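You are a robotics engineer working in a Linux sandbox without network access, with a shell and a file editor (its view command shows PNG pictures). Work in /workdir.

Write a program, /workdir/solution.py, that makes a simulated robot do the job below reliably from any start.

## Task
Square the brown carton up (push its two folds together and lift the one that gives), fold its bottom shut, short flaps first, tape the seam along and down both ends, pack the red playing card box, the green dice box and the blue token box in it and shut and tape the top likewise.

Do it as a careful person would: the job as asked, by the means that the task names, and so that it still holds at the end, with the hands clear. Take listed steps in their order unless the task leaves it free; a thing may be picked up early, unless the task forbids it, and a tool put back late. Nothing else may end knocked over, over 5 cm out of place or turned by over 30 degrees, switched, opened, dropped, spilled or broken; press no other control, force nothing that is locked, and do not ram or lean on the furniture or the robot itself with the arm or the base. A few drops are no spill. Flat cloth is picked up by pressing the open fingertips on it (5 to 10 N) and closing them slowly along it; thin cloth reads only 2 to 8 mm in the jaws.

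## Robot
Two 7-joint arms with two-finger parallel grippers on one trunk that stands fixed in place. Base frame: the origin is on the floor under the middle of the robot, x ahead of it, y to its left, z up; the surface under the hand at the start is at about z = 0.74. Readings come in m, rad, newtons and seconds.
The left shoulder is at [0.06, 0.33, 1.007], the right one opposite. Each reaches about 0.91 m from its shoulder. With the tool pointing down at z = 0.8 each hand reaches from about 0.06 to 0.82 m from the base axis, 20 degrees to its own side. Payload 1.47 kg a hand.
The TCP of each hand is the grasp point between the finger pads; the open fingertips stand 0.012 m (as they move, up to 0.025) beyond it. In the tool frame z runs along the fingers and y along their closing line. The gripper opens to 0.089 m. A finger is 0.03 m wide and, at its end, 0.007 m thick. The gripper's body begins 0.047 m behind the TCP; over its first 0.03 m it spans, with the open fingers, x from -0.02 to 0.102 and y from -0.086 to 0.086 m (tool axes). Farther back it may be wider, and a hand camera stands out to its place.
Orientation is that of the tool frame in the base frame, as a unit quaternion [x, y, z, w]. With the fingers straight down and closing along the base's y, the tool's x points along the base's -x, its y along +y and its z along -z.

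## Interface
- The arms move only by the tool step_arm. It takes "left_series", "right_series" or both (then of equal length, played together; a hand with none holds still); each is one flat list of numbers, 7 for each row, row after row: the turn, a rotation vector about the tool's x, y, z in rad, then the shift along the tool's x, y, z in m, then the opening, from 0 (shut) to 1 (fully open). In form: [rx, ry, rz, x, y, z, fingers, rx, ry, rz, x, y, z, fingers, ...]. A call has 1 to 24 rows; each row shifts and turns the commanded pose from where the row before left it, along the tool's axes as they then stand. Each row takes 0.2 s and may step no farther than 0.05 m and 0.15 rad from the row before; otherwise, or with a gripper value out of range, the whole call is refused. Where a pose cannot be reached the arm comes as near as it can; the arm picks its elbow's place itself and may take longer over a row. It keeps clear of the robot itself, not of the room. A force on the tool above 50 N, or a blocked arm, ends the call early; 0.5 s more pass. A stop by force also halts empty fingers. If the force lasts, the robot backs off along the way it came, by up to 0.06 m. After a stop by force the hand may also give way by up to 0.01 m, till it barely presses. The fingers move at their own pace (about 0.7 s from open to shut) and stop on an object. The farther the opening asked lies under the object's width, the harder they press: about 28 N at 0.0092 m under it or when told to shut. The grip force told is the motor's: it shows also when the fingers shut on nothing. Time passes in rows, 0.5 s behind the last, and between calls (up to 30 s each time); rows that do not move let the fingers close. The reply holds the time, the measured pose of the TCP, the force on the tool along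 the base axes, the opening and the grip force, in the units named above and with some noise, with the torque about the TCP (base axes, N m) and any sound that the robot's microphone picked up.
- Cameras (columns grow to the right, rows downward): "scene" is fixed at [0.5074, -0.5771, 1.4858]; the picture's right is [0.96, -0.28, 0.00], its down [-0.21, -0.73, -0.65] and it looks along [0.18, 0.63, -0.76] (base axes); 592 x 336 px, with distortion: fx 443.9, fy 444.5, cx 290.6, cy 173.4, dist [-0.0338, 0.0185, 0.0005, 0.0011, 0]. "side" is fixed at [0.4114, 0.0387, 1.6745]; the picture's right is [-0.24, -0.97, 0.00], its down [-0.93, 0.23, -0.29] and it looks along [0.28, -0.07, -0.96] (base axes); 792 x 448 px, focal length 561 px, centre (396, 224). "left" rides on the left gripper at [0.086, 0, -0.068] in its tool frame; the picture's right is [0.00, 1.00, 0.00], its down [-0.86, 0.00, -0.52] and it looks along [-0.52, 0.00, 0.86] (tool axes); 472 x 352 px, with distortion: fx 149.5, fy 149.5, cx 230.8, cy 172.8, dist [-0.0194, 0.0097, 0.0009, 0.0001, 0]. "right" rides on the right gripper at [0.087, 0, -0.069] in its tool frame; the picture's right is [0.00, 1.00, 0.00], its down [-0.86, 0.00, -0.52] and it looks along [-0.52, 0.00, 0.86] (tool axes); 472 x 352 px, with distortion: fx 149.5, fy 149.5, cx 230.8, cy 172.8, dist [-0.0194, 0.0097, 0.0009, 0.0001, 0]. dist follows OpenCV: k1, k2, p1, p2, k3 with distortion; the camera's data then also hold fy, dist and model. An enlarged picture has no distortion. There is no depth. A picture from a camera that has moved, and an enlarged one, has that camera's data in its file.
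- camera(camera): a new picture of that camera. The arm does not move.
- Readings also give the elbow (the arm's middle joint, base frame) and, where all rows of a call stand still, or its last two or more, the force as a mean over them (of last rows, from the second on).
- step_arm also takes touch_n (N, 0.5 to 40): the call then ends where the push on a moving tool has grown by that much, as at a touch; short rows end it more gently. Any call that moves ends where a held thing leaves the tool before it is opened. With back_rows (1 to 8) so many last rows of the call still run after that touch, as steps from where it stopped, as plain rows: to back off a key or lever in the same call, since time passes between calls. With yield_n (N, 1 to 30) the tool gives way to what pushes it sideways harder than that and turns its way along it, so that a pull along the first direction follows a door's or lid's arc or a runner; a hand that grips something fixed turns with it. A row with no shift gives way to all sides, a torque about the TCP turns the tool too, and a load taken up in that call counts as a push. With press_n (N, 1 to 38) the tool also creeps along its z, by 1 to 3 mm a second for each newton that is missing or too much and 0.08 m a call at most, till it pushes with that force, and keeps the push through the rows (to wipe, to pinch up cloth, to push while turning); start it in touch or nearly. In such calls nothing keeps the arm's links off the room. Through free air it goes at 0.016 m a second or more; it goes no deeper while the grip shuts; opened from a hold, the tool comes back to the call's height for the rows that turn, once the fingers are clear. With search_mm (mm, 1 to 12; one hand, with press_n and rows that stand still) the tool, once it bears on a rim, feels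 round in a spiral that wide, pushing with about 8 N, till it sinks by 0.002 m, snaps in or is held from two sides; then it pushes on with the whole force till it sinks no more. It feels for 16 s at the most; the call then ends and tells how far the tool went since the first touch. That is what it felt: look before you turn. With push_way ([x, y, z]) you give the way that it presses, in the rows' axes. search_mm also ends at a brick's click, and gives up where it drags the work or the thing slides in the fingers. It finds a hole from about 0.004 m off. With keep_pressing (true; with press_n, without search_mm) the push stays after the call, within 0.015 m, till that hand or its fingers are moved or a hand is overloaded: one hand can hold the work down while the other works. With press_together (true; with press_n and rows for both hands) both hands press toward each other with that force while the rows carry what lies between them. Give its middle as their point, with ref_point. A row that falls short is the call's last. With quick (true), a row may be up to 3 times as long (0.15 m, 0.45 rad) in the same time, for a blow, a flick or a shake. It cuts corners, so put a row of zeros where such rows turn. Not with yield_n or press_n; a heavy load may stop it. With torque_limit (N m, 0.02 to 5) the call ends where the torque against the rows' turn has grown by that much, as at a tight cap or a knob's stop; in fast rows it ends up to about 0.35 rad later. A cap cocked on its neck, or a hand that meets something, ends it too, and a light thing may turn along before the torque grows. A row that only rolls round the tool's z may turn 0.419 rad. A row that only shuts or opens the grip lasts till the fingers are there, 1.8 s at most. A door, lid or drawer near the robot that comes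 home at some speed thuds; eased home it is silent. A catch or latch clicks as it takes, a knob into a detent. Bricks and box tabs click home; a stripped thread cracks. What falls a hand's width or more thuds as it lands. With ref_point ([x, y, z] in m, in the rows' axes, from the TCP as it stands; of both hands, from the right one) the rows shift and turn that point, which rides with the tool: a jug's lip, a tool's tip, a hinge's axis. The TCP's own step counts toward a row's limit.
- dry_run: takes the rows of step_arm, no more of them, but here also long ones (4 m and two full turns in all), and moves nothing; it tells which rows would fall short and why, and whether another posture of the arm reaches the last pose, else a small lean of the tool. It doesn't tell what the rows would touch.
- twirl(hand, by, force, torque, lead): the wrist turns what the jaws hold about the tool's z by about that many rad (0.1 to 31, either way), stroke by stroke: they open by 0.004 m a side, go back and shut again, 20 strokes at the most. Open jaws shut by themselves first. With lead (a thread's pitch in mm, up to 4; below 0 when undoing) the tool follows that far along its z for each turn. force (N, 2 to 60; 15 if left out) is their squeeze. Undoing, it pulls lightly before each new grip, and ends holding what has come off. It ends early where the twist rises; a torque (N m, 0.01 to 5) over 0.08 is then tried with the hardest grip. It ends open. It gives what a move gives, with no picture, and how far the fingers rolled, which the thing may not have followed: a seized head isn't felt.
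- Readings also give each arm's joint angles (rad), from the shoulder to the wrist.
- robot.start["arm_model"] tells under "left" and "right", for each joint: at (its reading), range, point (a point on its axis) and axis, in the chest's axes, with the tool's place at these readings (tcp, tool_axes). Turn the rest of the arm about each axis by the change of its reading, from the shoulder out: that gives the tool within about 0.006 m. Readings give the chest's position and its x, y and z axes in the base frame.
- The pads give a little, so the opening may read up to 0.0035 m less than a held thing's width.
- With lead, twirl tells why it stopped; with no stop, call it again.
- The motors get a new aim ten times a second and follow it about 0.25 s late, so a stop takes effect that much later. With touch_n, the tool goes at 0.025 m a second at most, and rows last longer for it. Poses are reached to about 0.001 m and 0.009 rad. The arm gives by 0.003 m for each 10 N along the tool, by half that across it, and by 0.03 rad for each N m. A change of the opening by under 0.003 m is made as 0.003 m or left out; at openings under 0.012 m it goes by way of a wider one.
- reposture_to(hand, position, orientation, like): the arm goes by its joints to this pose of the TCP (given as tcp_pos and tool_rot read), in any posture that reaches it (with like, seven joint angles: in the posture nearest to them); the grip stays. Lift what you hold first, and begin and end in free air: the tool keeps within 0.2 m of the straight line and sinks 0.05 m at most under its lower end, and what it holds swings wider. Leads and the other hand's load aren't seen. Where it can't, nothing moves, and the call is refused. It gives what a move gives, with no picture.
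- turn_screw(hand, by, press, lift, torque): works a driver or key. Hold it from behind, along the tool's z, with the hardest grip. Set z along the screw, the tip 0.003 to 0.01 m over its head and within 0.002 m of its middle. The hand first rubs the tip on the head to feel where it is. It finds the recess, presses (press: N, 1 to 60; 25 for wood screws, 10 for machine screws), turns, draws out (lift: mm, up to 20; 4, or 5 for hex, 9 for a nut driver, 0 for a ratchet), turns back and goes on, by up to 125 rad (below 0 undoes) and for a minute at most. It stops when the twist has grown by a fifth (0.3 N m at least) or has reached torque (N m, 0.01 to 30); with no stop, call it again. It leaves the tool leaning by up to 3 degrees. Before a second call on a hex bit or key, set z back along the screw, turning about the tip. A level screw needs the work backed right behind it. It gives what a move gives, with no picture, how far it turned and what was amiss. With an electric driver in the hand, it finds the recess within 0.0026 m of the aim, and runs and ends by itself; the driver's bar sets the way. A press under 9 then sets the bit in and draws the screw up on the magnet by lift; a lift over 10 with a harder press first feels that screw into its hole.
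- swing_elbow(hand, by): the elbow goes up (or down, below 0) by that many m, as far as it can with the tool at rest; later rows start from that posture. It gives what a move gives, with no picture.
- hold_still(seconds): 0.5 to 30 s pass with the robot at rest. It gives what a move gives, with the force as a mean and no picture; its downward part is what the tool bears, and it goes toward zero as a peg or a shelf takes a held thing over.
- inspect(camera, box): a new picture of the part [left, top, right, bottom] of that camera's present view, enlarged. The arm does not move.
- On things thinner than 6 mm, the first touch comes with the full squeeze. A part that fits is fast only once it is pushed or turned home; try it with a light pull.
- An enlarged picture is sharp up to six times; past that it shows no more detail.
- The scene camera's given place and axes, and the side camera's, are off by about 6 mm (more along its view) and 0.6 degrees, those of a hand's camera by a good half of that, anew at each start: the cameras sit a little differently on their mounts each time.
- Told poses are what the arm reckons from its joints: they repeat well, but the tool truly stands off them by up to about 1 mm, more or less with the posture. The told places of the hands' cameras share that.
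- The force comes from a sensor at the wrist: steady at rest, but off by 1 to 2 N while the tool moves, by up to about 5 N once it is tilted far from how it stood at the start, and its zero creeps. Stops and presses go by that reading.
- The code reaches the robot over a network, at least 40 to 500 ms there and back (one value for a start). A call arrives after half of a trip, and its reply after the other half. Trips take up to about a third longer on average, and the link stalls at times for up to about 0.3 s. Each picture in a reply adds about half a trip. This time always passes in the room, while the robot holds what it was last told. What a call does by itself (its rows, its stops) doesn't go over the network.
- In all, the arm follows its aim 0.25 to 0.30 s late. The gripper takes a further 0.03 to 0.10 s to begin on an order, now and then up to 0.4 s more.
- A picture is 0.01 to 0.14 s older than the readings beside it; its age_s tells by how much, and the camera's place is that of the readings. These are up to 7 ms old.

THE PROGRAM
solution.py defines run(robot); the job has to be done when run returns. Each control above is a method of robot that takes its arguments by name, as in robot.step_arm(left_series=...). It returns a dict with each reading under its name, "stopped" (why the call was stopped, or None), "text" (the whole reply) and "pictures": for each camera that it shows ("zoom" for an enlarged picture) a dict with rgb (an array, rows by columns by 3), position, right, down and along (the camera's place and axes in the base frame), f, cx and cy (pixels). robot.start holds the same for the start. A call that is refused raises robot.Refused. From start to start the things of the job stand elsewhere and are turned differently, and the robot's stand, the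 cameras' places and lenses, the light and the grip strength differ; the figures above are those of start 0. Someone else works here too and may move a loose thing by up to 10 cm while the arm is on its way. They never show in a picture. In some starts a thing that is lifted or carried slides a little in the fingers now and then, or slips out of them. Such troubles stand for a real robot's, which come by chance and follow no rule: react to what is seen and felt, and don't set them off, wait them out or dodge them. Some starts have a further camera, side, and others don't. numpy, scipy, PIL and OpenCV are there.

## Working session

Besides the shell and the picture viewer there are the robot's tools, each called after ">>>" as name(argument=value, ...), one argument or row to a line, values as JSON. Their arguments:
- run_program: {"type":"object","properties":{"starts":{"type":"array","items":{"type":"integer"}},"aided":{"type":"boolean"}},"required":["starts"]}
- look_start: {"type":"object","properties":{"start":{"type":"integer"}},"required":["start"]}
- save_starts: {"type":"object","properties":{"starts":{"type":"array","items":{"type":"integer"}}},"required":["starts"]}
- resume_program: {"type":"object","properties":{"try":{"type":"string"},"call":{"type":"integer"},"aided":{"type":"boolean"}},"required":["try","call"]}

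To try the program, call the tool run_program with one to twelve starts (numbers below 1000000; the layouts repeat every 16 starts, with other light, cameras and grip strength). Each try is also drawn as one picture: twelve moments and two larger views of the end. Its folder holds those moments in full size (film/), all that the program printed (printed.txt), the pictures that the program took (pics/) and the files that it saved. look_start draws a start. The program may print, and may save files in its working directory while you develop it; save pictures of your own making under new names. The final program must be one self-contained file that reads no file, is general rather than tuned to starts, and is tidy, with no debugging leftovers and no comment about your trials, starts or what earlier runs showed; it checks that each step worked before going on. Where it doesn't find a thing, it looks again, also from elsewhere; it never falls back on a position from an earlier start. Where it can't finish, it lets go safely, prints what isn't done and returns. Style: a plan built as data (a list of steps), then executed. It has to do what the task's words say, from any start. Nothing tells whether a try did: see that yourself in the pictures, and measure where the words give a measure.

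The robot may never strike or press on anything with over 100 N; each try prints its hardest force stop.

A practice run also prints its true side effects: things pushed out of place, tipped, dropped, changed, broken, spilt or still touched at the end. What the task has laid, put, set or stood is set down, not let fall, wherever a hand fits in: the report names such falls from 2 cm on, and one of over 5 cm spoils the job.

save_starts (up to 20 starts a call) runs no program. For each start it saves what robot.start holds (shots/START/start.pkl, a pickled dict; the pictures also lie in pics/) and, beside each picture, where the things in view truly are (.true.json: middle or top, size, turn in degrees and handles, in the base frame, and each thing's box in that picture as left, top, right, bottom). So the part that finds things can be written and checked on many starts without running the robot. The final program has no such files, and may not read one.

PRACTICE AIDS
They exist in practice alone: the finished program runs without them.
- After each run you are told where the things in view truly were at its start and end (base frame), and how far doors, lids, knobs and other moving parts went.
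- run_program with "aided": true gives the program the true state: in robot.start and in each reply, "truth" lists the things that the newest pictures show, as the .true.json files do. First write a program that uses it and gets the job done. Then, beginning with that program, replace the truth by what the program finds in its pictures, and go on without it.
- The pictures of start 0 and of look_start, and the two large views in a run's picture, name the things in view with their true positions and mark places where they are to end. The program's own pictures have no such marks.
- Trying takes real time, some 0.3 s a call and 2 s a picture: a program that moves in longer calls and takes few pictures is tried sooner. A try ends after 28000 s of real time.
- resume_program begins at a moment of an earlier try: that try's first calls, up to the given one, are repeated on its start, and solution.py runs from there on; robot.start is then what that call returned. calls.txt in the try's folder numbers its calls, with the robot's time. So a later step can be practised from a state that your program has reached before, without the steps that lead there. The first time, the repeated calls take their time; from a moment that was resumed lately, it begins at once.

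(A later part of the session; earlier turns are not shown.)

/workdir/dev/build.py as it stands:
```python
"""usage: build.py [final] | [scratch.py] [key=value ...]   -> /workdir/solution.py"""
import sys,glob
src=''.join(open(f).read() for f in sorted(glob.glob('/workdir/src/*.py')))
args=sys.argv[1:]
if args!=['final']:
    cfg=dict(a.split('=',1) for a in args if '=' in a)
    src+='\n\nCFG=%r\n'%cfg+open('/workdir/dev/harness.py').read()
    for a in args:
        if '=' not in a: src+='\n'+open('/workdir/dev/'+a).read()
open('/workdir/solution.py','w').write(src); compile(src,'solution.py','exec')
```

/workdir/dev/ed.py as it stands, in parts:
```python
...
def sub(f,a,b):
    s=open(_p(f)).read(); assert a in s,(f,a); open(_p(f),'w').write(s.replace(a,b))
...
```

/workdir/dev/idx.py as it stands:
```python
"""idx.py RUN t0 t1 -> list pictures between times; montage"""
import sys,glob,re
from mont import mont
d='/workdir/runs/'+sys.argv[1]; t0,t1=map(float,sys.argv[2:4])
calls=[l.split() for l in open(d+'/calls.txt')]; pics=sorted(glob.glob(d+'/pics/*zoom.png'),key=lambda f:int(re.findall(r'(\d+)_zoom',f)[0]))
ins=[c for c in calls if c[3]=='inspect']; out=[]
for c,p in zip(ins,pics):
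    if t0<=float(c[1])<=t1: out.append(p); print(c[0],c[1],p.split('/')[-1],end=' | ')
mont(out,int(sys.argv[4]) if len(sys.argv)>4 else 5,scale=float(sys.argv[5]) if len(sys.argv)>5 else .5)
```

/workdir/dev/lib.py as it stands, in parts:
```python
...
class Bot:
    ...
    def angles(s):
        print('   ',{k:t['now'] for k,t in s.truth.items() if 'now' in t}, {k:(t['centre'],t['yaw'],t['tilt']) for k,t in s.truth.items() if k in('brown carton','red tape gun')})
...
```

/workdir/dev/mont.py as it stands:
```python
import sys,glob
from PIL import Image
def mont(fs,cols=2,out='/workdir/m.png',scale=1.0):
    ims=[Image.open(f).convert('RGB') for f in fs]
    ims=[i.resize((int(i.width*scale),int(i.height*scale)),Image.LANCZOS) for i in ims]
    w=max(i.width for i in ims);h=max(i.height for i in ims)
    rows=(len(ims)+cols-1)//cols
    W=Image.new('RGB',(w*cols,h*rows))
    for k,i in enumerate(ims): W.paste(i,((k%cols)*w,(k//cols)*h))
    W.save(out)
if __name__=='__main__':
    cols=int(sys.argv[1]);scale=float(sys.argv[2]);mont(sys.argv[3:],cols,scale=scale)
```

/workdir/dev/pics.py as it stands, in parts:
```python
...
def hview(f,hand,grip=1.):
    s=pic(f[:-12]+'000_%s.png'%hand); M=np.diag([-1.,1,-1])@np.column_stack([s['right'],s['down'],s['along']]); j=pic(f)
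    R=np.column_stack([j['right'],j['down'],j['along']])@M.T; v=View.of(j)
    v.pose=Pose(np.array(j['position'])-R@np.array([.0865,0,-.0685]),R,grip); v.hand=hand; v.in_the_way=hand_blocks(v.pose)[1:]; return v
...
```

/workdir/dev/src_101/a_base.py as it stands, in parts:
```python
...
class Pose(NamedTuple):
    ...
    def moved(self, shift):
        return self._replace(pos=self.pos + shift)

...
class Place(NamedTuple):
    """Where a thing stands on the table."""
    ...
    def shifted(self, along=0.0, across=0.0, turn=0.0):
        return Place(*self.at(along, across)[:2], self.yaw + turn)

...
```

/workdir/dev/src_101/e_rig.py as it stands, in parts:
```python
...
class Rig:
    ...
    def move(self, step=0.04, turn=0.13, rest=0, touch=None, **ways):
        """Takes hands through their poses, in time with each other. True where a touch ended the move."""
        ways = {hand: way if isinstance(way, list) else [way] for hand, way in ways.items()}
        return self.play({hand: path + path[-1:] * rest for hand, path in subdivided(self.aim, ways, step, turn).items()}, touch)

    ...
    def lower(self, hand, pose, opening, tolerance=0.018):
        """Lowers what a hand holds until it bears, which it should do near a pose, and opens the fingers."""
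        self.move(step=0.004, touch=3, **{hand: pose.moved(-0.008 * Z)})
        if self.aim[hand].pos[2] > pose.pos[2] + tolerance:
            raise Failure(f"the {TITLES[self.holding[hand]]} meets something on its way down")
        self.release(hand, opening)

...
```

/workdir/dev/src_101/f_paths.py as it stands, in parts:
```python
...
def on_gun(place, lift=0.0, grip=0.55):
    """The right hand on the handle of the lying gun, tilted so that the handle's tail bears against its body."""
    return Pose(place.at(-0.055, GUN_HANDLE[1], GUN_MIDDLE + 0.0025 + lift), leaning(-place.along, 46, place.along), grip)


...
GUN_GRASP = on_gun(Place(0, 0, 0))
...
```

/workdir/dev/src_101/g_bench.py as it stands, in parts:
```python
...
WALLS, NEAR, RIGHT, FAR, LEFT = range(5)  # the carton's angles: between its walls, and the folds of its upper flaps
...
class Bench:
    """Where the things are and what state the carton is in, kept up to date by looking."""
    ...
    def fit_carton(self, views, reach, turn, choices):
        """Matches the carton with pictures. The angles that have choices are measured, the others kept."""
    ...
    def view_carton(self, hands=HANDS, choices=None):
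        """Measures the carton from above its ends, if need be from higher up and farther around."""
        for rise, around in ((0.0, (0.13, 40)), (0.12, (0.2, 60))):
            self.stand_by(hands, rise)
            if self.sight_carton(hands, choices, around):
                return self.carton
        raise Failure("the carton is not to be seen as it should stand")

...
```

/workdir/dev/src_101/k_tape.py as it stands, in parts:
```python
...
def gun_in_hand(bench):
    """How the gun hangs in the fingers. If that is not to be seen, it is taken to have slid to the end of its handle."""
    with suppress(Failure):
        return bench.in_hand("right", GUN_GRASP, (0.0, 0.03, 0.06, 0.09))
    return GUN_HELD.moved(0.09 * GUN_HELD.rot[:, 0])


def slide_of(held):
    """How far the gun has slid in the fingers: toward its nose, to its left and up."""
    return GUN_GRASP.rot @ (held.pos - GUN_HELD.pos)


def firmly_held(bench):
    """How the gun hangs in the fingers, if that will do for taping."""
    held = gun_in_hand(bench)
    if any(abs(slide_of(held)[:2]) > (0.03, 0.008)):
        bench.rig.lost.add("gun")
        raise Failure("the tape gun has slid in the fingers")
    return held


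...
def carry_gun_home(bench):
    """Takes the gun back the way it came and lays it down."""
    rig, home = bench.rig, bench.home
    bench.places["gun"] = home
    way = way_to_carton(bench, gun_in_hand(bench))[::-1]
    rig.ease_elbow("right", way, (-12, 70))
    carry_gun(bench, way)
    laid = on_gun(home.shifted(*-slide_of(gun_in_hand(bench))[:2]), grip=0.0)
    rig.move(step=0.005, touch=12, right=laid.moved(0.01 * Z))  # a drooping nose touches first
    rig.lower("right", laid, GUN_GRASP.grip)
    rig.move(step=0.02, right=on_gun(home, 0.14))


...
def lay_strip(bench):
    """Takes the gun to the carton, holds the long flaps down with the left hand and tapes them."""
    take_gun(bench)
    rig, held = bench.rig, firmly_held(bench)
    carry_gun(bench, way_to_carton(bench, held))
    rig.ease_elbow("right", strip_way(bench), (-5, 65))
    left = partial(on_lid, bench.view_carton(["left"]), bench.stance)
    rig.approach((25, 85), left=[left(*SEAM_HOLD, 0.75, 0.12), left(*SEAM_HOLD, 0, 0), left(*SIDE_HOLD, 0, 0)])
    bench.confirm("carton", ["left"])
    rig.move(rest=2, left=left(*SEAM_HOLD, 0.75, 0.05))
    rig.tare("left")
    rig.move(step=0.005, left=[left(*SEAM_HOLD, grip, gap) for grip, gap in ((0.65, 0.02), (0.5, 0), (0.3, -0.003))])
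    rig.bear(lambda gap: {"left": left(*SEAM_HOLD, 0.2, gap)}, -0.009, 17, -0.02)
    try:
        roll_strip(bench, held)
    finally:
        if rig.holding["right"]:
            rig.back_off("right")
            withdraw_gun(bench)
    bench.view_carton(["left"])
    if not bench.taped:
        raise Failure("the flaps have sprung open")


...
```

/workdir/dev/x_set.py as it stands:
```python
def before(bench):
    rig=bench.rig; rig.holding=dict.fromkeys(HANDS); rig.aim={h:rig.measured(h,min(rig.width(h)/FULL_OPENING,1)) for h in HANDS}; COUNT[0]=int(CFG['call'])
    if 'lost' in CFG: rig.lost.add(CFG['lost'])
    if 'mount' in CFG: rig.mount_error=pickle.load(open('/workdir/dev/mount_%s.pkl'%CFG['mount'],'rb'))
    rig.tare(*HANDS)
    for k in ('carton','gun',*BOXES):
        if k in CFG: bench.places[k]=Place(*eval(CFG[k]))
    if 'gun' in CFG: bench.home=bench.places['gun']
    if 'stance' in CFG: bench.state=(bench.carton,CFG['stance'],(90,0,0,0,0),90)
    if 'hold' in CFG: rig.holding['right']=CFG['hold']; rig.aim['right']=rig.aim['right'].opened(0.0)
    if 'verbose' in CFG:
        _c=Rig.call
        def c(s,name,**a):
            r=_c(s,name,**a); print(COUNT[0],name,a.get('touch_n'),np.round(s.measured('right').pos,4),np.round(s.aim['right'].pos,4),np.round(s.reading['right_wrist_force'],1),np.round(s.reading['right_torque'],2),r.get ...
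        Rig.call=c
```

View /workdir/m.png

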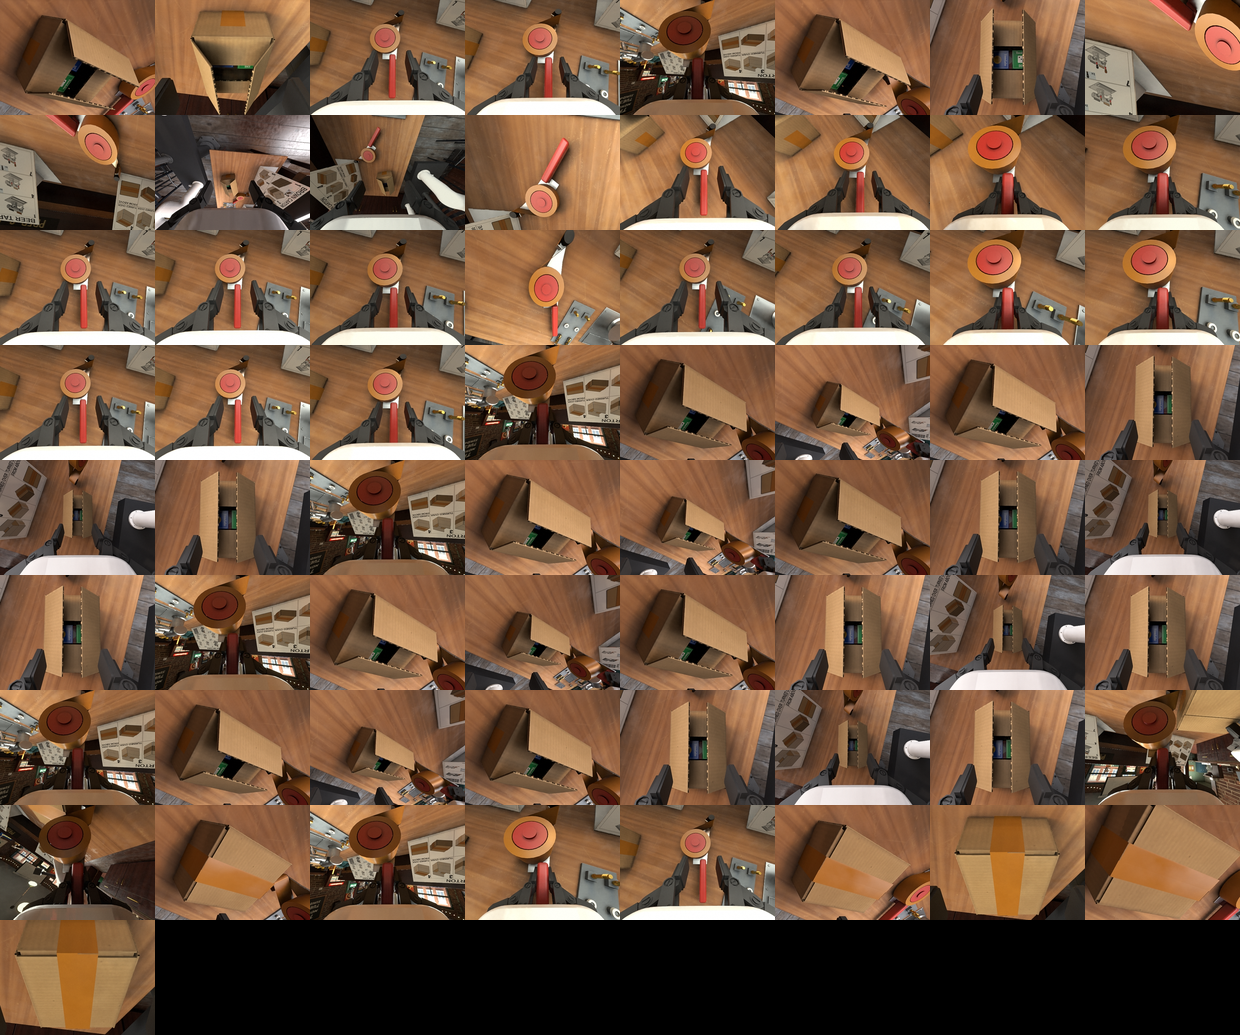

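```bash
cd /workdir/dev; cat ../src/j_fold.py; cat > c118.py <<'E'
from pics import *
b=Bench(object.__new__(Rig)); b.stance='upright'; b.lower=90
for n in (382,404,408,498,504,513,519,542,548):
    v=hview('/workdir/runs/101_start118/pics/%d_zoom.png'%n,'left')
    b.places['carton']=Place(.463,-.274,-78); b.angles[:]=(90,45,65,45,65)
    f=b.fit_carton([v],.02,12,{NEAR:range(0,90,4),FAR:range(0,90,4),RIGHT:range(30,90,4),LEFT:range(30,90,4)}); print(n,np.round(f.place,4),round(f.support,2),np.round(f.angles))
E
python c118.py
```

```text
# ---------------------------------------------------------------------------- steps: rolling and folding

# From stance to stance: where the hands clamp (toward the robot, up) and how far the right fingers are spread.
CLAMPS = {("lying", "on flaps"): (0.015, 0.032, 0.55), ("on flaps", "lying"): (0.04, 0.015, 0.35),
          ("lying", "upright"): (0.015, 0.01, 0.55)}


def roll(bench, stance):
    """Clamps the carton between both hands and sets it on the work place in a stance, rolling it away from the robot."""
    rig, start = bench.rig, bench.view_carton()
    goal, low, high, turn = work_place(bench), MIDDLE[bench.stance], MIDDLE[stance], 90 * (stance != bench.stance)
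    *hold, spread = CLAMPS.get((bench.stance, stance), (0, 0.012, 0.35))
    carry = 0.045 if crowding(bench, WORK_ROOM[:1], 0.005)(start.toward(goal, 0.5)) else 0.012

    def hands(share, lift, gap, grip=spread):
        height = low * cos(turn * share) + high * sin(turn * share) + lift
        return clamping(start.toward(goal, share), height, turn * share, hold, gap, grip)

    def set_down(share):
        rig.move(step=0.004, rest=1, **hands(share, 0, gap))
        rig.move(step=0.004, **hands(share, 0, 0.004, spread + 0.1))
        away = clamping(start.toward(goal, share), (low, high)[share] + 0.1, 60 * share, hold, 0.06)
        rig.move(step=0.02, **series([hands(share, 0.012, 0.022), away]))

    rolling = [hands(part / 6, carry, 0) for part in range(7)]
    rig.approach(**series([hands(0, bench.top - low + 0.07, 0.06), hands(0, 0, 0), *rolling]))
    rig.move(**hands(0, 0.07, 0.05))
    rig.settle(*HANDS)
    bench.confirm("carton")
    rig.move(step=0.025, rest=2, **hands(0, 0, 0.015))
    rig.tare(*HANDS)
    gap = rig.bear(partial(hands, 0, 0), -0.004, 9 + 2 * len(bench.packed) + bench.attempt / 2, -0.016).mean()
    way = [hands(share, carry, gap) for share in np.linspace(0, 1, 13)]
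    try:
        rig.move(step=0.02, **series(way))
    except Failure:
        reached = np.argmin([np.linalg.norm(pair["right"].pos - rig.aim["right"].pos) for pair in way])
        rig.move(step=0.02, **series(way[reached::-1]))
        set_down(0)
        raise
    set_down(1)
    bench.doubts = [(goal, *bench.state[1:])]
    bench.state = (goal, stance, (90, 0, 0, 0, 0), 90) if stance == "lying" else (goal, stance, bench.angles, bench.lower)
    bench.view_carton(choices={WALLS: np.arange(74, 107, 4)})
    if bench.stance != stance:
        raise Failure("the carton has not rolled over")
    if abs(bench.angles[WALLS] - 90) > 7 + bench.attempt:
        raise Failure("the carton does not stand square")
    bench.angles[WALLS] = (bench.angles[WALLS] + 90) / 2  # the folded flaps draw it toward square


def bend_flaps(bench, flaps, poses, goals, rest):
    """Bends two opposite flaps to their goals and eases them back to where they should rest. Returns their folds.

    At first the fingers wipe toward the hinges, which presses the light carton down so that it does not slide.
    """
    rig, any_fold = bench.rig, dict.fromkeys(flaps, np.arange(-80, max(rest, 10) + 41, 4))
    hands = partial(poses, bench.view_carton(choices=any_fold), bench.stance)
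    start, goals, way = bench.angles[list(flaps)], np.broadcast_to(goals, 2), np.sign(rest)
    upright = way * np.maximum(way * start, 0)
    rig.approach(**series([raised(hands(start, 0.01, 0.06), 0.08), hands(goals / 2), hands(goals)]))
    rig.move(rest=2, **hands(start, 0.01, 0.06))
    bending = [hands(folds, 0, np.interp(abs(folds - upright).min(), (0, 40), (0.06, 0.04)))
               for folds in np.linspace(upright, goals, abs(goals).max() // 10)]
    if rig.move(step=0.006, rest=1, touch=24, **series(bending)):
        raise Failure("a flap is blocked")
    rig.move(step=0.012, **series([hands(folds) for folds in np.linspace(goals, rest - 15 * way, 8)[1:]]))
    bench.angles[list(flaps)] = rest
    bench.view_carton(choices=any_fold)
    return bench.angles[list(flaps)]


def fold_short_flaps(bench):
    """Bends both short flaps far in, so that they spring back to level. One that has stayed too high is bent farther.

    Where a box under them keeps them from it, they are left for the long flaps to hold down.
    """
    if bench.packed and bench.attempt > 1 and bench.angles[[LEFT, RIGHT]].min() > 40:
        return
    goals = np.where(bench.angles[[LEFT, RIGHT]] > 88, 155, min(168 + 4 * bench.attempt, 178))
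    if bend_flaps(bench, (LEFT, RIGHT), on_short_flaps, goals, 90).min() < 85 - bench.attempt / 2:
        raise Failure("a short flap has sprung back too far")


def tuck_short_flaps(bench):
    """Holds both short flaps level with the left hand, and folds the far long flap over them with the right."""
    rig, place = bench.rig, bench.view_carton(choices={FAR: np.arange(-80, 80, 4)})
    start = bench.angles[FAR]

    def hands(height, fold, gap=0.0):
        return {"left": on_lid(place, bench.stance, *FLAPS_HOLD, 1.0, height),
                "right": on_long_flaps(place, bench.stance, fold, gap, np.interp(fold, (0, 40), (0.06, 0.04)))["right"]}

    rig.approach(**series([raised(hands(0.07, start, 0.01), 0.08), hands(0, 45), hands(0, 92)]))
    rig.move(rest=2, **hands(0.07, start, 0.01))
    folding = [hands(-0.006, fold) for fold in np.linspace(max(start, 0), 92, 9)]
    if rig.move(step=0.006, rest=1, touch=24, **series([hands(-0.006, start, 0.01), *folding])):
        raise Failure("a flap is blocked")
    rig.move(step=0.012, **series(folding[:1:-1]))
    bench.angles[[LEFT, RIGHT, FAR]] = 85, 85, 40


def fold_long_flaps(bench):
    """Folds both long flaps down; they spring back half way. If they have not gone down, the short ones were too high."""
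    if bench.attempt:
        bench.view_carton(choices=dict.fromkeys((NEAR, FAR), np.arange(-80, 80, 4)))
    if bench.angles[[NEAR, FAR]].max() < 20 and (bench.attempt or bench.angles[[LEFT, RIGHT]].min() < 82):
        (tuck_short_flaps if bench.packed else fold_short_flaps)(bench)
    if bend_flaps(bench, (NEAR, FAR), on_long_flaps, 92, 42).min() < 25:
        raise Failure("a long flap is not folded")


def spread_flaps(bench):
    """Bends the long flaps outward to make room for a hand."""
    if bend_flaps(bench, (NEAR, FAR), partial(on_long_flaps, face=-1, tilt=20), -110, -56).max() > -42:
        raise Failure("a long flap is still in the way")
382 [  0.4599  -0.2724 -79.0144] 0.72 [36. 35. 87. 86.]
404 [  0.4599  -0.272  -79.0339] 0.7 [36. 35. 87. 86.]
408 [  0.4611  -0.2727 -78.747 ] 0.84 [35. 36. 88. 89.]
498 [  0.4598  -0.2709 -78.9336] 0.65 [48. 47. 88. 87.]
504 [  0.4609  -0.2723 -78.68  ] 0.82 [47. 47. 90. 88.]
513 [  0.46    -0.2715 -78.9809] 0.71 [48. 47. 88. 87.]
519 [  0.4605  -0.2725 -78.6805] 0.82 [47. 47. 89. 89.]
542 [  0.4604  -0.2719 -78.7977] 0.76 [48. 47. 88. 86.]
548 [  0.4607  -0.2726 -78.6813] 0.81 [47. 47. 89. 88.]
```

```bash
cd /workdir/dev; cat ed.py; python - <<'E'
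from ed import *
sub('k_tape','''    if any(abs(slide_of(held)[:2]) > (0.03, 0.008)):''','''    if any(abs(slide_of(held)) / (0.03, 0.008, 0.014) > 1 + bench.attempt / 8):''')
sub('k_tape','''    laid = on_gun(home.shifted(*-slide_of(gun_in_hand(bench))[:2]), grip=0.0)
    rig.move(step=0.005, touch=12, right=laid.moved(0.01 * Z))  # a drooping nose touches first
    rig.lower("right", laid, GUN_GRASP.grip)
''','''    *offset, sunk = -slide_of(gun_in_hand(bench))
    laid = on_gun(home.shifted(*offset), grip=0.0)
    rig.move(step=0.005, touch=12, right=laid.moved(0.01 * Z))  # a drooping nose touches first
    rig.lower("right", laid, GUN_GRASP.grip, 0.018 + max(sunk, 0) + 0.004 * bench.attempt)
''')
sub('k_tape','''    left = partial(on_lid, bench.view_carton(["left"]), bench.stance)
''','''    any_fold = dict.fromkeys(() if bench.taped else (NEAR, FAR), np.arange(20, 76, 4))
    left = partial(on_lid, bench.view_carton(["left"], any_fold), bench.stance)
''')
E
python idx.py 101_start119 315 400 6 .5; sed -n 136,156p ../runs/101_start119/calls.txt | tr '\n' ';'
```

```text
def _p(f): return '/workdir/src/'+f+('' if f.endswith('.py') else '.py')
def sub(f,a,b):
    s=open(_p(f)).read(); assert a in s,(f,a); open(_p(f),'w').write(s.replace(a,b))
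def cut(f,a,z,b):
    s=open(_p(f)).read(); i=s.index(a); j=s.index(z,i) if z else len(s); open(_p(f),'w').write(s[:i]+b+s[j:])
130 324.6 164_zoom.png | 131 325.5 165_zoom.png | 136 336.6 171_zoom.png | 138 339.2 173_zoom.png | 144 356.9 180_zoom.png | 147 362.1 183_zoom.png | 151 369.9 187_zoom.png | 158 384.5 195_zoom.png | 136 336.6 s inspect;137 338.7 s step_arm;138 339.2 s inspect;139 343.9 s step_arm;140 345.5 s step_arm;141 347.3 s step_arm;142 353.4 s step_arm;143 356.4 s step_arm;144 356.9 s inspect;145 359.3 s step_arm;146 361.5 s step_arm;147 362.1 s inspect;148 364.1 s step_arm;149 367.4 s reposture_to;150 369.4 s step_arm;151 369.9 s inspect;152 372.2 s step_arm;153 376.0 s step_arm;154 377.9 s step_arm;155 379.6 s step_arm;156 381.3 s step_arm;
```

View /workdir/m.png

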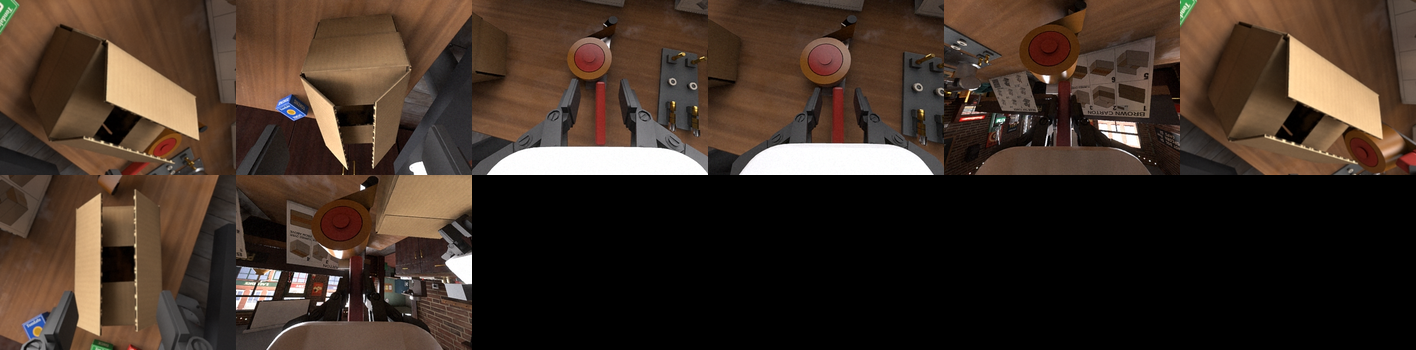

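```bash
cd /workdir/dev; python build.py x_set.py state=065_start39/9 call=143 carton=.451,-.286,-81 gun=.401,-.65,0 hold=gun stop=12
```

```text
(no output)
```

>>> resume_program(
  try="101_start119",
  call=143,
  aided=true,
)

```text
start 119: the program ran to its end; ended at 612 s after 125 calls; force stops 0; side effects: prize tape gun is still touched; picture: runs/103_start119/film.png
truly, at the start (base frame, m): brown carton middle [0.555, -0.326, 0.742], turned -104.0 degrees; red playing card box middle [0.376, -0.234, 0.75], turned 163.0 degrees; brown carton inside top [0.517, -0.316, 0.813], turned -104.0 degrees; green dice box middle [0.509, -0.161, 0.758], turned 175.0 degrees; blue token box middle [0.622, -0.101, 0.756], turned -142.0 degrees; brown carton back bottom flap middle [0.441, -0.441, 0.751], turned to 0.0 degrees (shut 90.0, open 0.0); brown carton right bottom flap middle [0.438, -0.471, 0.744], turned to -0.0 degrees (shut 90.0, open 0.0); red tape gun middle [0.401, -0.65, 0.769], turned 0.0 degrees; brown carton back wall middle [0.52, -0.462, 0.751], turned to 178.0 degrees (shut 90.0, open 0.0); brown carton right wall middle [0.513, -0.491, 0.744], turned to 2.0 degrees (shut 90.0, open 0.0); brown carton front bottom flap middle [0.476, -0.306, 0.742], turned to 0.0 degrees (shut 90.0, open 0.0); brown carton back top flap middle [0.599, -0.482, 0.751], turned to 0.0 degrees (shut 90.0, open 0.0); brown carton right top flap middle [0.588, -0.51, 0.744], turned to -0.0 degrees (shut 90.0, open 0.0); brown carton left bottom flap middle [0.487, -0.278, 0.748], turned to 0.0 degrees (shut 90.0, open 0.0); brown carton left wall middle [0.562, -0.297, 0.748], turned to 2.0 degrees (shut 90.0, open 0.0)
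truly, at the end (base frame, m): brown carton middle [0.379, -0.297, 0.856], turned -81.0 degrees; red playing card box middle [0.375, -0.044, 0.75], turned 163.0 degrees; brown carton inside top [0.45, -0.286, 0.896], turned -81.0 degrees; green dice box middle [0.463, -0.063, 0.758], turned 173.0 degrees; blue token box middle [0.622, -0.101, 0.756], turned -142.0 degrees; red tape gun middle [0.485, -0.537, 0.913], turned -25.0 degrees; brown carton front bottom flap middle [0.404, -0.293, 0.928], turned to 43.1 degrees (shut 90.0, open 0.0); brown carton back bottom flap middle [0.496, -0.273, 0.928], turned to 43.2 degrees (shut 90.0, open 0.0); brown carton right wall middle [0.466, -0.384, 0.856], turned to 92.1 degrees (shut 90.0, open 0.0); brown carton left bottom flap middle [0.441, -0.217, 0.899], turned to 89.0 degrees (shut 90.0, open 0.0); brown carton right bottom flap middle [0.459, -0.349, 0.899], turned to 88.3 degrees (shut 90.0, open 0.0); brown carton left wall middle [0.434, -0.182, 0.856], turned to 92.1 degrees (shut 90.0, open 0.0); brown carton right top flap middle [0.466, -0.384, 0.779], turned to -0.0 degrees (shut 90.0, open 0.0); brown carton back wall middle [0.52, -0.269, 0.856], turned to 87.9 degrees (shut 90.0, open 0.0); brown carton left top flap middle [0.434, -0.182, 0.779], turned to 0.0 degrees (shut 90.0, open 0.0); leaflet middle [0.771, -0.557, 0.873], turned -101.0 degrees
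truly, parts that move: brown carton back bottom flap turns from 90 (shut) to 0 (open) degrees: 0 at the start, 0 to 84.3 on the way, 43.2 at the end; brown carton right bottom flap turns from 90 (shut) to 0 (open) degrees: -0 at the start, -0 to 165.1 on the way, 88.3 at the end; brown carton back wall turns from 90 (shut) to 0 (open) degrees: 178 at the start, 45 to 178 on the way, 87.9 at the end; brown carton right wall turns from 90 (shut) to 0 (open) degrees: 2 at the start, 2 to 135 on the way, 92.1 at the end; brown carton front bottom flap turns from 90 (shut) to 0 (open) degrees: 0 at the start, 0 to 84.3 on the way, 43.1 at the end; brown carton back top flap turns from 90 (shut) to 0 (open) degrees: 0 at the start, -0.2 to 0.5 on the way, 0 at the end; brown carton right top flap turns from 90 (shut) to 0 (open) degrees: -0 at the start, -0 to -0 on the way, -0 at the end; brown carton left bottom flap turns from 90 (shut) to 0 (open) degrees: 0 at the start, 0 to 166.3 on the way, 89 at the end
tape the bottom: the tape gun has slid in the fingers
tape the bottom: the tape gun is not between the fingers
tape the bottom: the carton is not where it was
tape the bottom: the carton is not where it was
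tape the bottom: the carton is not where it was
tape the bottom: the carton is not where it was
tape the bottom: the carton is not where it was
tape the bottom: the carton is not where it was
tape the bottom: the carton is not where it was
GAVE UP 9 tape the bottom
9@143 t 611 real 1004
```

```bash
cd /workdir; cut -c1-250 runs/103_start119/log.txt | head -110
```

```text
140 resumed 9.st [ 3.564   0.3927 -0.117   1.0355  0.4952 -0.5271  0.9676]
143 ===== 9 tape the bottom
144 HELD gun slip [ 22.1  -0.7 -24.9] [-0.  -1.5 -0.6] err [ 3.7 -0.8 -1.5]
144 TROUBLE Failure('the tape gun has slid in the fingers') firmly_held:1804<lay_strip:2028<tape:2053
145 t360 let_go>let_go>back_off L F[-0.1  0.1 -0.1] w88.8/0 e0.1 sw-0 q[0.2 1.  1.4] R F[-0.3 -0.2  0.1] w22.0/28 e0.3 sw47 q[-1.7  0.8 -1.8] 
146 t361 let_go>let_go>rise L F[-0.1 -0.1  0.1] w88.8/0 e0.3 sw-0 q[0.2 1.2 1.4] 
147 HELD gun slip [ 21.9  -1.  -25.1] [-0.  -1.4 -0.5] err [ 3.7 -0.8 -1.5]
148 t364 tape>lay_strip>take_gun R F[-0.1 -0.4 -2.8] w22.0/28 e0.5 sw51 q[-1.7  0.8 -1.8] 
149 t366 tape>lay_strip>take_gun R F[ 0.  -0.5 -4. ] w22.0/28 e0.7 sw59 q[-1.7  0.9 -1.8] 
150 t372 tape>lay_strip>take_gun R F[ 0.2  0.2 -4.3] w22.0/28 e0.8 sw35 q[-0.7  1.8 -0.4] 
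151 t375 tape>lay_strip>take_gun R F[-0.3 -0.3 -0.8] w0.0/21 e13.4 sw46 q[-0.4  0.2 -1. ] TEXT stopped in row 10 (right hand): the held thing left the tool; the commanded pose is now the measured one
151 TROUBLE Failure('the tape gun is not between the fingers') check_holds:855<play:842<move:821<carry_gun:1811<carry_gun_home:1944<recover_gun:1957<take_gun:1978<lay_strip:2027<tape:2053
152 t376 let_go>let_go>back_off L F[-0.1  0.2  0. ] w88.8/0 e0.1 sw-0 q[0.2 1.2 1.4] R F[-0.1 -0.2 -0.5] w0.0/22 e0.4 sw46 q[-0.4  0.2 -1. ] 
153 t380 let_go>let_go>rise R F[-0.1 -0.3 -0.5] w0.0/21 e0.8 sw54 q[-0.2  0.9 -0.8] 
155 SIGHT gun False rest0 [ 0.401 -0.65   0.   ] err 6.0 22.0 2.0
156 t389 tape>lay_strip>take_gun L F[ 0.2 -0.2  0.3] w88.8/0 e0.4 sw-1 q[0.  1.5 2.2] R F[-0.1 -0.5 -0.4] w88.8/0 e0.6 sw1 q[-0.   1.5  1.1] 
159 SIGHT gun True rest0 [ 0.393 -0.672 -1.749] err -2.5 0.5 0.3
160 t402 tape>lay_strip>take_gun R F[-0.3 -0.2 -0.4] w88.8/0 e192.2 sw59 q[-0.3  0.8 -0.7] 
161 t404 tape>lay_strip>take_gun R F[-0.1 -0.2 -0.4] w48.8/0 e0.7 sw58 q[-0.3  0.7 -0.7] 
162 t406 tape>lay_strip>take_gun R F[ 0.  -0.2 -0.5] w48.8/0 e1.2 sw53 q[-0.4  0.4 -0.9] 
163 SIGHT gun True rest0 [ 0.394 -0.673 -1.858] err -0.8 -0.9 0.1
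164 t409 tape>lay_strip>take_gun R F[ 0.1  0.  -0.3] w48.8/0 e1.6 sw51 q[-0.5  0.2 -1. ] 
165 SIGHT gun True rest0 [ 0.394 -0.672 -1.793] err -1.0 -0.3 0.2
166 t414 tape>lay_strip>take_gun R F[ 0.  -0.2 -0.5] w48.8/0 e1.5 sw49 q[-0.6  0.  -1. ] 
167 t416 tape>lay_strip>take_gun R F[-0.8 -0.3 -0.5] w22.0/28 e1.7 sw49 q[-0.6  0.  -1. ] 
168 t418 tape>lay_strip>take_gun R F[ 0.3 -0.1 -3.7] w22.0/28 e1.9 sw49 q[-0.5  0.  -1. ] 
169 t424 tape>lay_strip>take_gun R F[-0.3 -0.6 -4.7] w22.0/28 e1.5 sw17 q[-1.1  1.3 -1.1] 
170 t427 tape>lay_strip>take_gun R F[ 0.1 -0.4 -4.5] w22.0/28 e0.8 sw45 q[-1.6  0.7 -1.8] 
171 HELD gun slip [  1.5   0.1 -10.7] [ 0.   3.3 -0.6] err [ 2.9 -0.3 -1.9]
172 t430 tape>lay_strip>carry_gun R F[ 0.1 -0.3 -4.5] w22.0/28 e1.0 sw45 q[-1.5  0.8 -1.9] 
173 t433 tape>lay_strip>view_carton L F[0.  0.  0.6] w88.8/0 e1.7 sw0 q[0.1 1.  1.4] 
174 FIT on flaps n1 at [  0.439  -0.283 -81.307] sup 0.55 {1: 46, 3: 41} ERR -11.1 -0.2 -0.3 z -0.2 | walls 92 flaps [43, 88, 43, 89] 0.7s
175 FIT on flaps n1 at [  0.439  -0.283 -81.211] sup 0.59 {1: 46, 3: 42} ERR -10.9 0.1 -0.2 z -0.2 | walls 92 flaps [43, 88, 43, 89] 1.2s
176 FIT on flaps n1 at [  0.438  -0.279 -81.263] sup 0.52 {1: 46, 3: 41} ERR -11.8 3.7 -0.3 z -0.2 | walls 92 flaps [43, 88, 43, 89] 0.7s
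177 t440 tape>lay_strip>approach L F[-0.1 -0.2 -0.3] w88.8/0 e0.4 sw0 q[0.1 1.1 1.5] 
178 t443 tape>lay_strip>approach L F[0.  0.  0.2] w88.8/0 e112.2 sw24 q[-0.2  0.7 -0.4] 
179 t445 tape>lay_strip>approach L F[ 0.  -0.3  0. ] w66.8/0 e1.2 sw24 q[-0.2  0.6 -0.4] 
180 FIT on flaps n1 at [  0.448  -0.275 -81.381] sup 0.51 {} ERR -1.4 7.6 -0.4 z -0.2 | walls 92 flaps [43, 88, 43, 89] 0.2s
181 FIT on flaps n1 at [  0.448  -0.275 -81.275] sup 0.60 {} ERR -1.6 7.7 -0.3 z -0.2 | walls 92 flaps [43, 88, 43, 89] 0.6s
182 FIT on flaps n1 at [  0.449  -0.282 -81.153] sup 0.48 {} ERR -0.7 1.5 -0.2 z -0.2 | walls 92 flaps [43, 88, 43, 89] 0.2s
182 TROUBLE Failure('the carton is not where it was') confirm:1444<lay_strip:2034<tape:2053
183 t450 let_go>let_go>back_off L F[-0.1 -0.2  0.1] w66.8/0 e0.1 sw24 q[-0.2  0.6 -0.4] R F[ 0.  -0.3 -4.6] w22.0/28 e0.1 sw46 q[-1.5  0.8 -1.9] 
184 t452 let_go>let_go>rise L F[0.1 0.1 0. ] w66.8/0 e0.9 sw24 q[-0.1  0.7 -0.4] 
185 HELD gun slip [  1.5  -0.3 -10.2] [ 0.   3.6 -0.4] err [ 2.9 -0.1 -1.4]
186 t455 tape>lay_strip>carry_gun R F[-0.3 -0.4 -4.9] w22.0/28 e0.6 sw45 q[-1.5  0.8 -1.9] 
187 t461 tape>lay_strip>view_carton L F[ 0.  -0.6  0.5] w88.8/0 e0.3 sw3 q[0.1 1.  1.5] 
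188 FIT on flaps n1 at [  0.443  -0.284 -79.106] sup 0.47 {1: 45, 3: 46} ERR -6.7 -0.5 1.9 z -0.2 | walls 92 flaps [43, 88, 43, 89] 0.7s
189 FIT on flaps n1 at [  0.439  -0.282 -81.15 ] sup 0.59 {1: 46, 3: 42} ERR -10.9 0.6 -0.2 z -0.2 | walls 92 flaps [43, 88, 43, 89] 1.2s
190 FIT on flaps n1 at [  0.439  -0.283 -81.318] sup 0.55 {1: 46, 3: 41} ERR -11.0 0.0 -0.3 z -0.2 | walls 92 flaps [43, 88, 43, 89] 0.7s
191 t467 tape>lay_strip>approach L F[-0.2 -0.2  0. ] w88.8/0 e0.4 sw3 q[0.1 1.1 1.5] 
192 t471 tape>lay_strip>approach L F[-0.1 -0.2 -0.3] w88.8/0 e121.8 sw24 q[-0.2  0.7 -0.4] 
193 t473 tape>lay_strip>approach L F[-0.3  0.1 -0.1] w66.8/0 e1.0 sw24 q[-0.2  0.6 -0.4] 
194 FIT on flaps n1 at [  0.448  -0.276 -81.144] sup 0.49 {} ERR -2.0 7.5 -0.2 z -0.2 | walls 92 flaps [43, 88, 43, 89] 0.2s
195 FIT on flaps n1 at [  0.448  -0.275 -81.306] sup 0.61 {} ERR -2.0 8.0 -0.3 z -0.2 | walls 92 flaps [43, 88, 43, 89] 0.6s
196 FIT on flaps n1 at [  0.449  -0.281 -81.14 ] sup 0.50 {} ERR -1.0 1.7 -0.2 z -0.2 | walls 92 flaps [43, 88, 43, 89] 0.2s
196 TROUBLE Failure('the carton is not where it was') confirm:1444<lay_strip:2034<tape:2053
197 t477 let_go>let_go>back_off L F[ 0.   0.  -0.2] w66.8/0 e0.6 sw24 q[-0.2  0.6 -0.4] R F[ 0.1 -0.5 -4.6] w22.0/28 e1.7 sw45 q[-1.5  0.8 -1.9] 
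198 t479 let_go>let_go>rise L F[-0.2  0.2 -0.1] w66.8/0 e1.0 sw24 q[-0.1  0.7 -0.4] 
199 HELD gun slip [  1.6   0.1 -10.6] [ 0.   3.6 -0.4] err [ 2.7 -0.8 -1.1]
200 t482 tape>lay_strip>carry_gun R F[ 0.  -0.3 -4.8] w22.0/28 e0.8 sw45 q[-1.5  0.8 -1.9] 
201 t487 tape>lay_strip>view_carton L F[-0.1  0.1  0.3] w88.8/0 e0.6 sw3 q[0.1 1.  1.5] 
202 FIT on flaps n1 at [  0.439  -0.283 -81.349] sup 0.56 {1: 46, 3: 41} ERR -11.3 0.0 -0.4 z -0.2 | walls 92 flaps [43, 88, 43, 89] 0.6s
203 FIT on flaps n1 at [  0.439  -0.283 -81.158] sup 0.57 {1: 46, 3: 42} ERR -10.9 -0.2 -0.2 z -0.2 | walls 92 flaps [43, 88, 43, 89] 1.1s
204 FIT on flaps n1 at [  0.438  -0.28  -81.297] sup 0.52 {1: 46, 3: 41} ERR -11.8 2.8 -0.3 z -0.2 | walls 92 flaps [43, 88, 43, 89] 0.6s
205 t494 tape>lay_strip>approach L F[ 0.1 -0.3 -0.3] w88.8/0 e0.9 sw3 q[0.1 1.1 1.5] 
206 t497 tape>lay_strip>approach L F[-0.5 -0.4 -0.2] w88.8/0 e116.6 sw24 q[-0.2  0.7 -0.4] 
207 t499 tape>lay_strip>approach L F[ 0.  -0.3 -0.2] w66.8/0 e1.0 sw24 q[-0.2  0.6 -0.4] 
208 FIT on flaps n1 at [  0.448  -0.275 -81.002] sup 0.48 {} ERR -1.8 7.5 -0.0 z -0.2 | walls 92 flaps [43, 88, 43, 89] 0.2s
209 FIT on flaps n1 at [  0.448  -0.275 -81.223] sup 0.60 {} ERR -1.9 8.3 -0.2 z -0.2 | walls 92 flaps [43, 88, 43, 89] 0.6s
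210 FIT on flaps n1 at [  0.448  -0.275 -81.181] sup 0.47 {} ERR -1.6 7.7 -0.2 z -0.2 | walls 92 flaps [43, 88, 43, 89] 0.2s
210 TROUBLE Failure('the carton is not where it was') confirm:1444<lay_strip:2034<tape:2053
211 t504 let_go>let_go>back_off L F[ 0.   0.1 -0.2] w66.8/0 e0.9 sw24 q[-0.2  0.6 -0.4] R F[-0.1 -0.3 -4.7] w22.0/28 e0.1 sw46 q[-1.5  0.8 -1.9] 
212 t506 let_go>let_go>rise L F[-0.1  0.  -0.3] w66.8/0 e0.7 sw24 q[-0.2  0.7 -0.4] 
213 HELD gun slip [  1.4  -0.1 -10.3] [ 0.   3.6 -0.3] err [ 2.5 -0.7 -1.5]
214 t509 tape>lay_strip>carry_gun R F[ 0.  -0.5 -4.7] w22.0/28 e0.4 sw45 q[-1.5  0.8 -1.9] 
215 t515 tape>lay_strip>view_carton L F[ 0.3  0.2 -0.2] w88.8/0 e0.6 sw3 q[0.1 1.  1.5] 
216 FIT on flaps n1 at [  0.441  -0.282 -79.586] sup 0.46 {1: 45, 3: 45} ERR -8.5 0.6 1.4 z -0.2 | walls 92 flaps [43, 88, 43, 89] 0.7s
217 FIT on flaps n1 at [  0.439  -0.283 -81.158] sup 0.57 {1: 46, 3: 42} ERR -11.0 0.1 -0.2 z -0.2 | walls 92 flaps [43, 88, 43, 89] 1.2s
218 FIT on flaps n1 at [  0.439  -0.283 -81.359] sup 0.55 {1: 46, 3: 41} ERR -11.2 -0.5 -0.4 z -0.2 | walls 92 flaps [43, 88, 43, 89] 0.7s
219 t521 tape>lay_strip>approach L F[ 0.   0.  -0.4] w88.8/0 e0.9 sw3 q[0.1 1.1 1.5] 
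220 t524 tape>lay_strip>approach L F[-0.1 -0.2 -0.2] w88.8/0 e121.9 sw24 q[-0.2  0.7 -0.4] 
221 t526 tape>lay_strip>approach L F[-0.7 -0.2 -0.1] w66.8/0 e0.5 sw24 q[-0.2  0.6 -0.4] 
222 FIT on flaps n1 at [  0.448  -0.275 -81.187] sup 0.48 {} ERR -1.6 7.6 -0.2 z -0.2 | walls 92 flaps [43, 88, 43, 89] 0.2s
223 FIT on flaps n1 at [  0.448  -0.275 -81.286] sup 0.60 {} ERR -1.8 8.2 -0.3 z -0.2 | walls 92 flaps [43, 88, 43, 89] 0.5s
224 FIT on flaps n1 at [  0.448  -0.275 -81.271] sup 0.49 {} ERR -1.6 7.6 -0.3 z -0.2 | walls 92 flaps [43, 88, 43, 89] 0.2s
224 TROUBLE Failure('the carton is not where it was') confirm:1444<lay_strip:2034<tape:2053
225 t531 let_go>let_go>back_off L F[-0.1 -0.1 -0.2] w66.8/0 e0.7 sw24 q[-0.2  0.6 -0.4] R F[ 0.  -0.4 -4.7] w22.0/28 e1.1 sw45 q[-1.5  0.8 -1.9] 
226 t533 let_go>let_go>rise L F[-0.4  0.  -0.1] w66.8/0 e0.6 sw24 q[-0.2  0.7 -0.4] 
227 HELD gun slip [  1.3   0.  -10.6] [ 0.   3.6 -0.3] err [ 3.  -0.5 -0.9]
228 t536 tape>lay_strip>carry_gun R F[ 0.2 -0.3 -4.6] w22.0/28 e0.9 sw45 q[-1.5  0.8 -1.9] 
229 t541 tape>lay_strip>view_carton L F[-0.4 -0.1  0. ] w88.8/0 e0.4 sw3 q[0.1 1.  1.5] 
230 FIT on flaps n1 at [  0.443  -0.284 -79.167] sup 0.45 {1: 45, 3: 44} ERR -6.7 -0.9 1.8 z -0.2 | walls 92 flaps [43, 88, 43, 89] 0.6s
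231 FIT on flaps n1 at [  0.439  -0.282 -81.231] sup 0.55 {1: 46, 3: 42} ERR -11.0 1.3 -0.3 z -0.2 | walls 92 flaps [43, 88, 43, 89] 1.2s
232 FIT on flaps n1 at [  0.439  -0.283 -81.291] sup 0.56 {1: 46, 3: 41} ERR -11.0 0.3 -0.3 z -0.2 | walls 92 flaps [43, 88, 43, 89] 0.6s
233 t548 tape>lay_strip>approach L F[-0.5  0.4 -0.3] w88.8/0 e1.2 sw3 q[0.1 1.1 1.5] 
234 t551 tape>lay_strip>approach L F[-0.3  0.2 -0.6] w88.8/0 e121.1 sw24 q[-0.2  0.7 -0.4] 
235 t553 tape>lay_strip>approach L F[-0.2 -0.2  0. ] w66.8/0 e0.8 sw24 q[-0.2  0.6 -0.4] 
236 FIT on flaps n1 at [  0.448  -0.276 -81.271] sup 0.49 {} ERR -1.7 7.5 -0.3 z -0.2 | walls 92 flaps [43, 88, 43, 89] 0.2s
237 FIT on flaps n1 at [  0.448  -0.275 -81.282] sup 0.59 {} ERR -1.8 8.0 -0.3 z -0.2 | walls 92 flaps [43, 88, 43, 89] 0.5s
238 FIT on flaps n1 at [  0.449  -0.281 -81.171] sup 0.48 {} ERR -0.8 1.5 -0.2 z -0.2 | walls 92 flaps [43, 88, 43, 89] 0.2s
238 TROUBLE Failure('the carton is not where it was') confirm:1444<lay_strip:2034<tape:2053
239 t557 let_go>let_go>back_off L F[-0.2 -0.3  0. ] w66.8/0 e0.8 sw24 q[-0.2  0.6 -0.4] R F[ 0.3  0.1 -4.5] w22.0/28 e0.6 sw46 q[-1.5  0.8 -1.9] 
240 t559 let_go>let_go>rise L F[-0.4  0.1 -0.4] w66.8/0 e1.0 sw24 q[-0.2  0.7 -0.4] 
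241 HELD gun slip [  1.4  -0.1 -10.4] [ 0.   3.6 -0.3] err [ 2.5 -0.8 -1.3]
242 t563 tape>lay_strip>carry_gun R F[ 0.1 -0.3 -4.7] w22.0/28 e0.7 sw46 q[-1.5  0.8 -1.9] 
243 t568 tape>lay_strip>view_carton L F[-0.5 -0.3  0.1] w88.8/0 e1.1 sw3 q[0.1 1.  1.5] 
244 FIT on flaps n1 at [  0.442  -0.283 -79.528] sup 0.46 {1: 45, 3: 45} ERR -8.0 0.1 1.5 z -0.2 | walls 92 flaps [43, 88, 43, 89] 0.5s
245 FIT on flaps n1 at [  0.439  -0.282 -81.25 ] sup 0.57 {1: 46, 3: 42} ERR -11.1 1.2 -0.3 z -0.2 | walls 92 flaps [43, 88, 43, 89] 0.9s
246 FIT on flaps n1 at [  0.439  -0.283 -81.322] sup 0.55 {1: 46, 3: 41} ERR -11.1 -0.1 -0.3 z -0.2 | walls 92 flaps [43, 88, 43, 89] 0.5s
247 t574 tape>lay_strip>approach L F[0.1 0.  0. ] w88.8/0 e0.6 sw2 q[0.1 1.1 1.5] 
```

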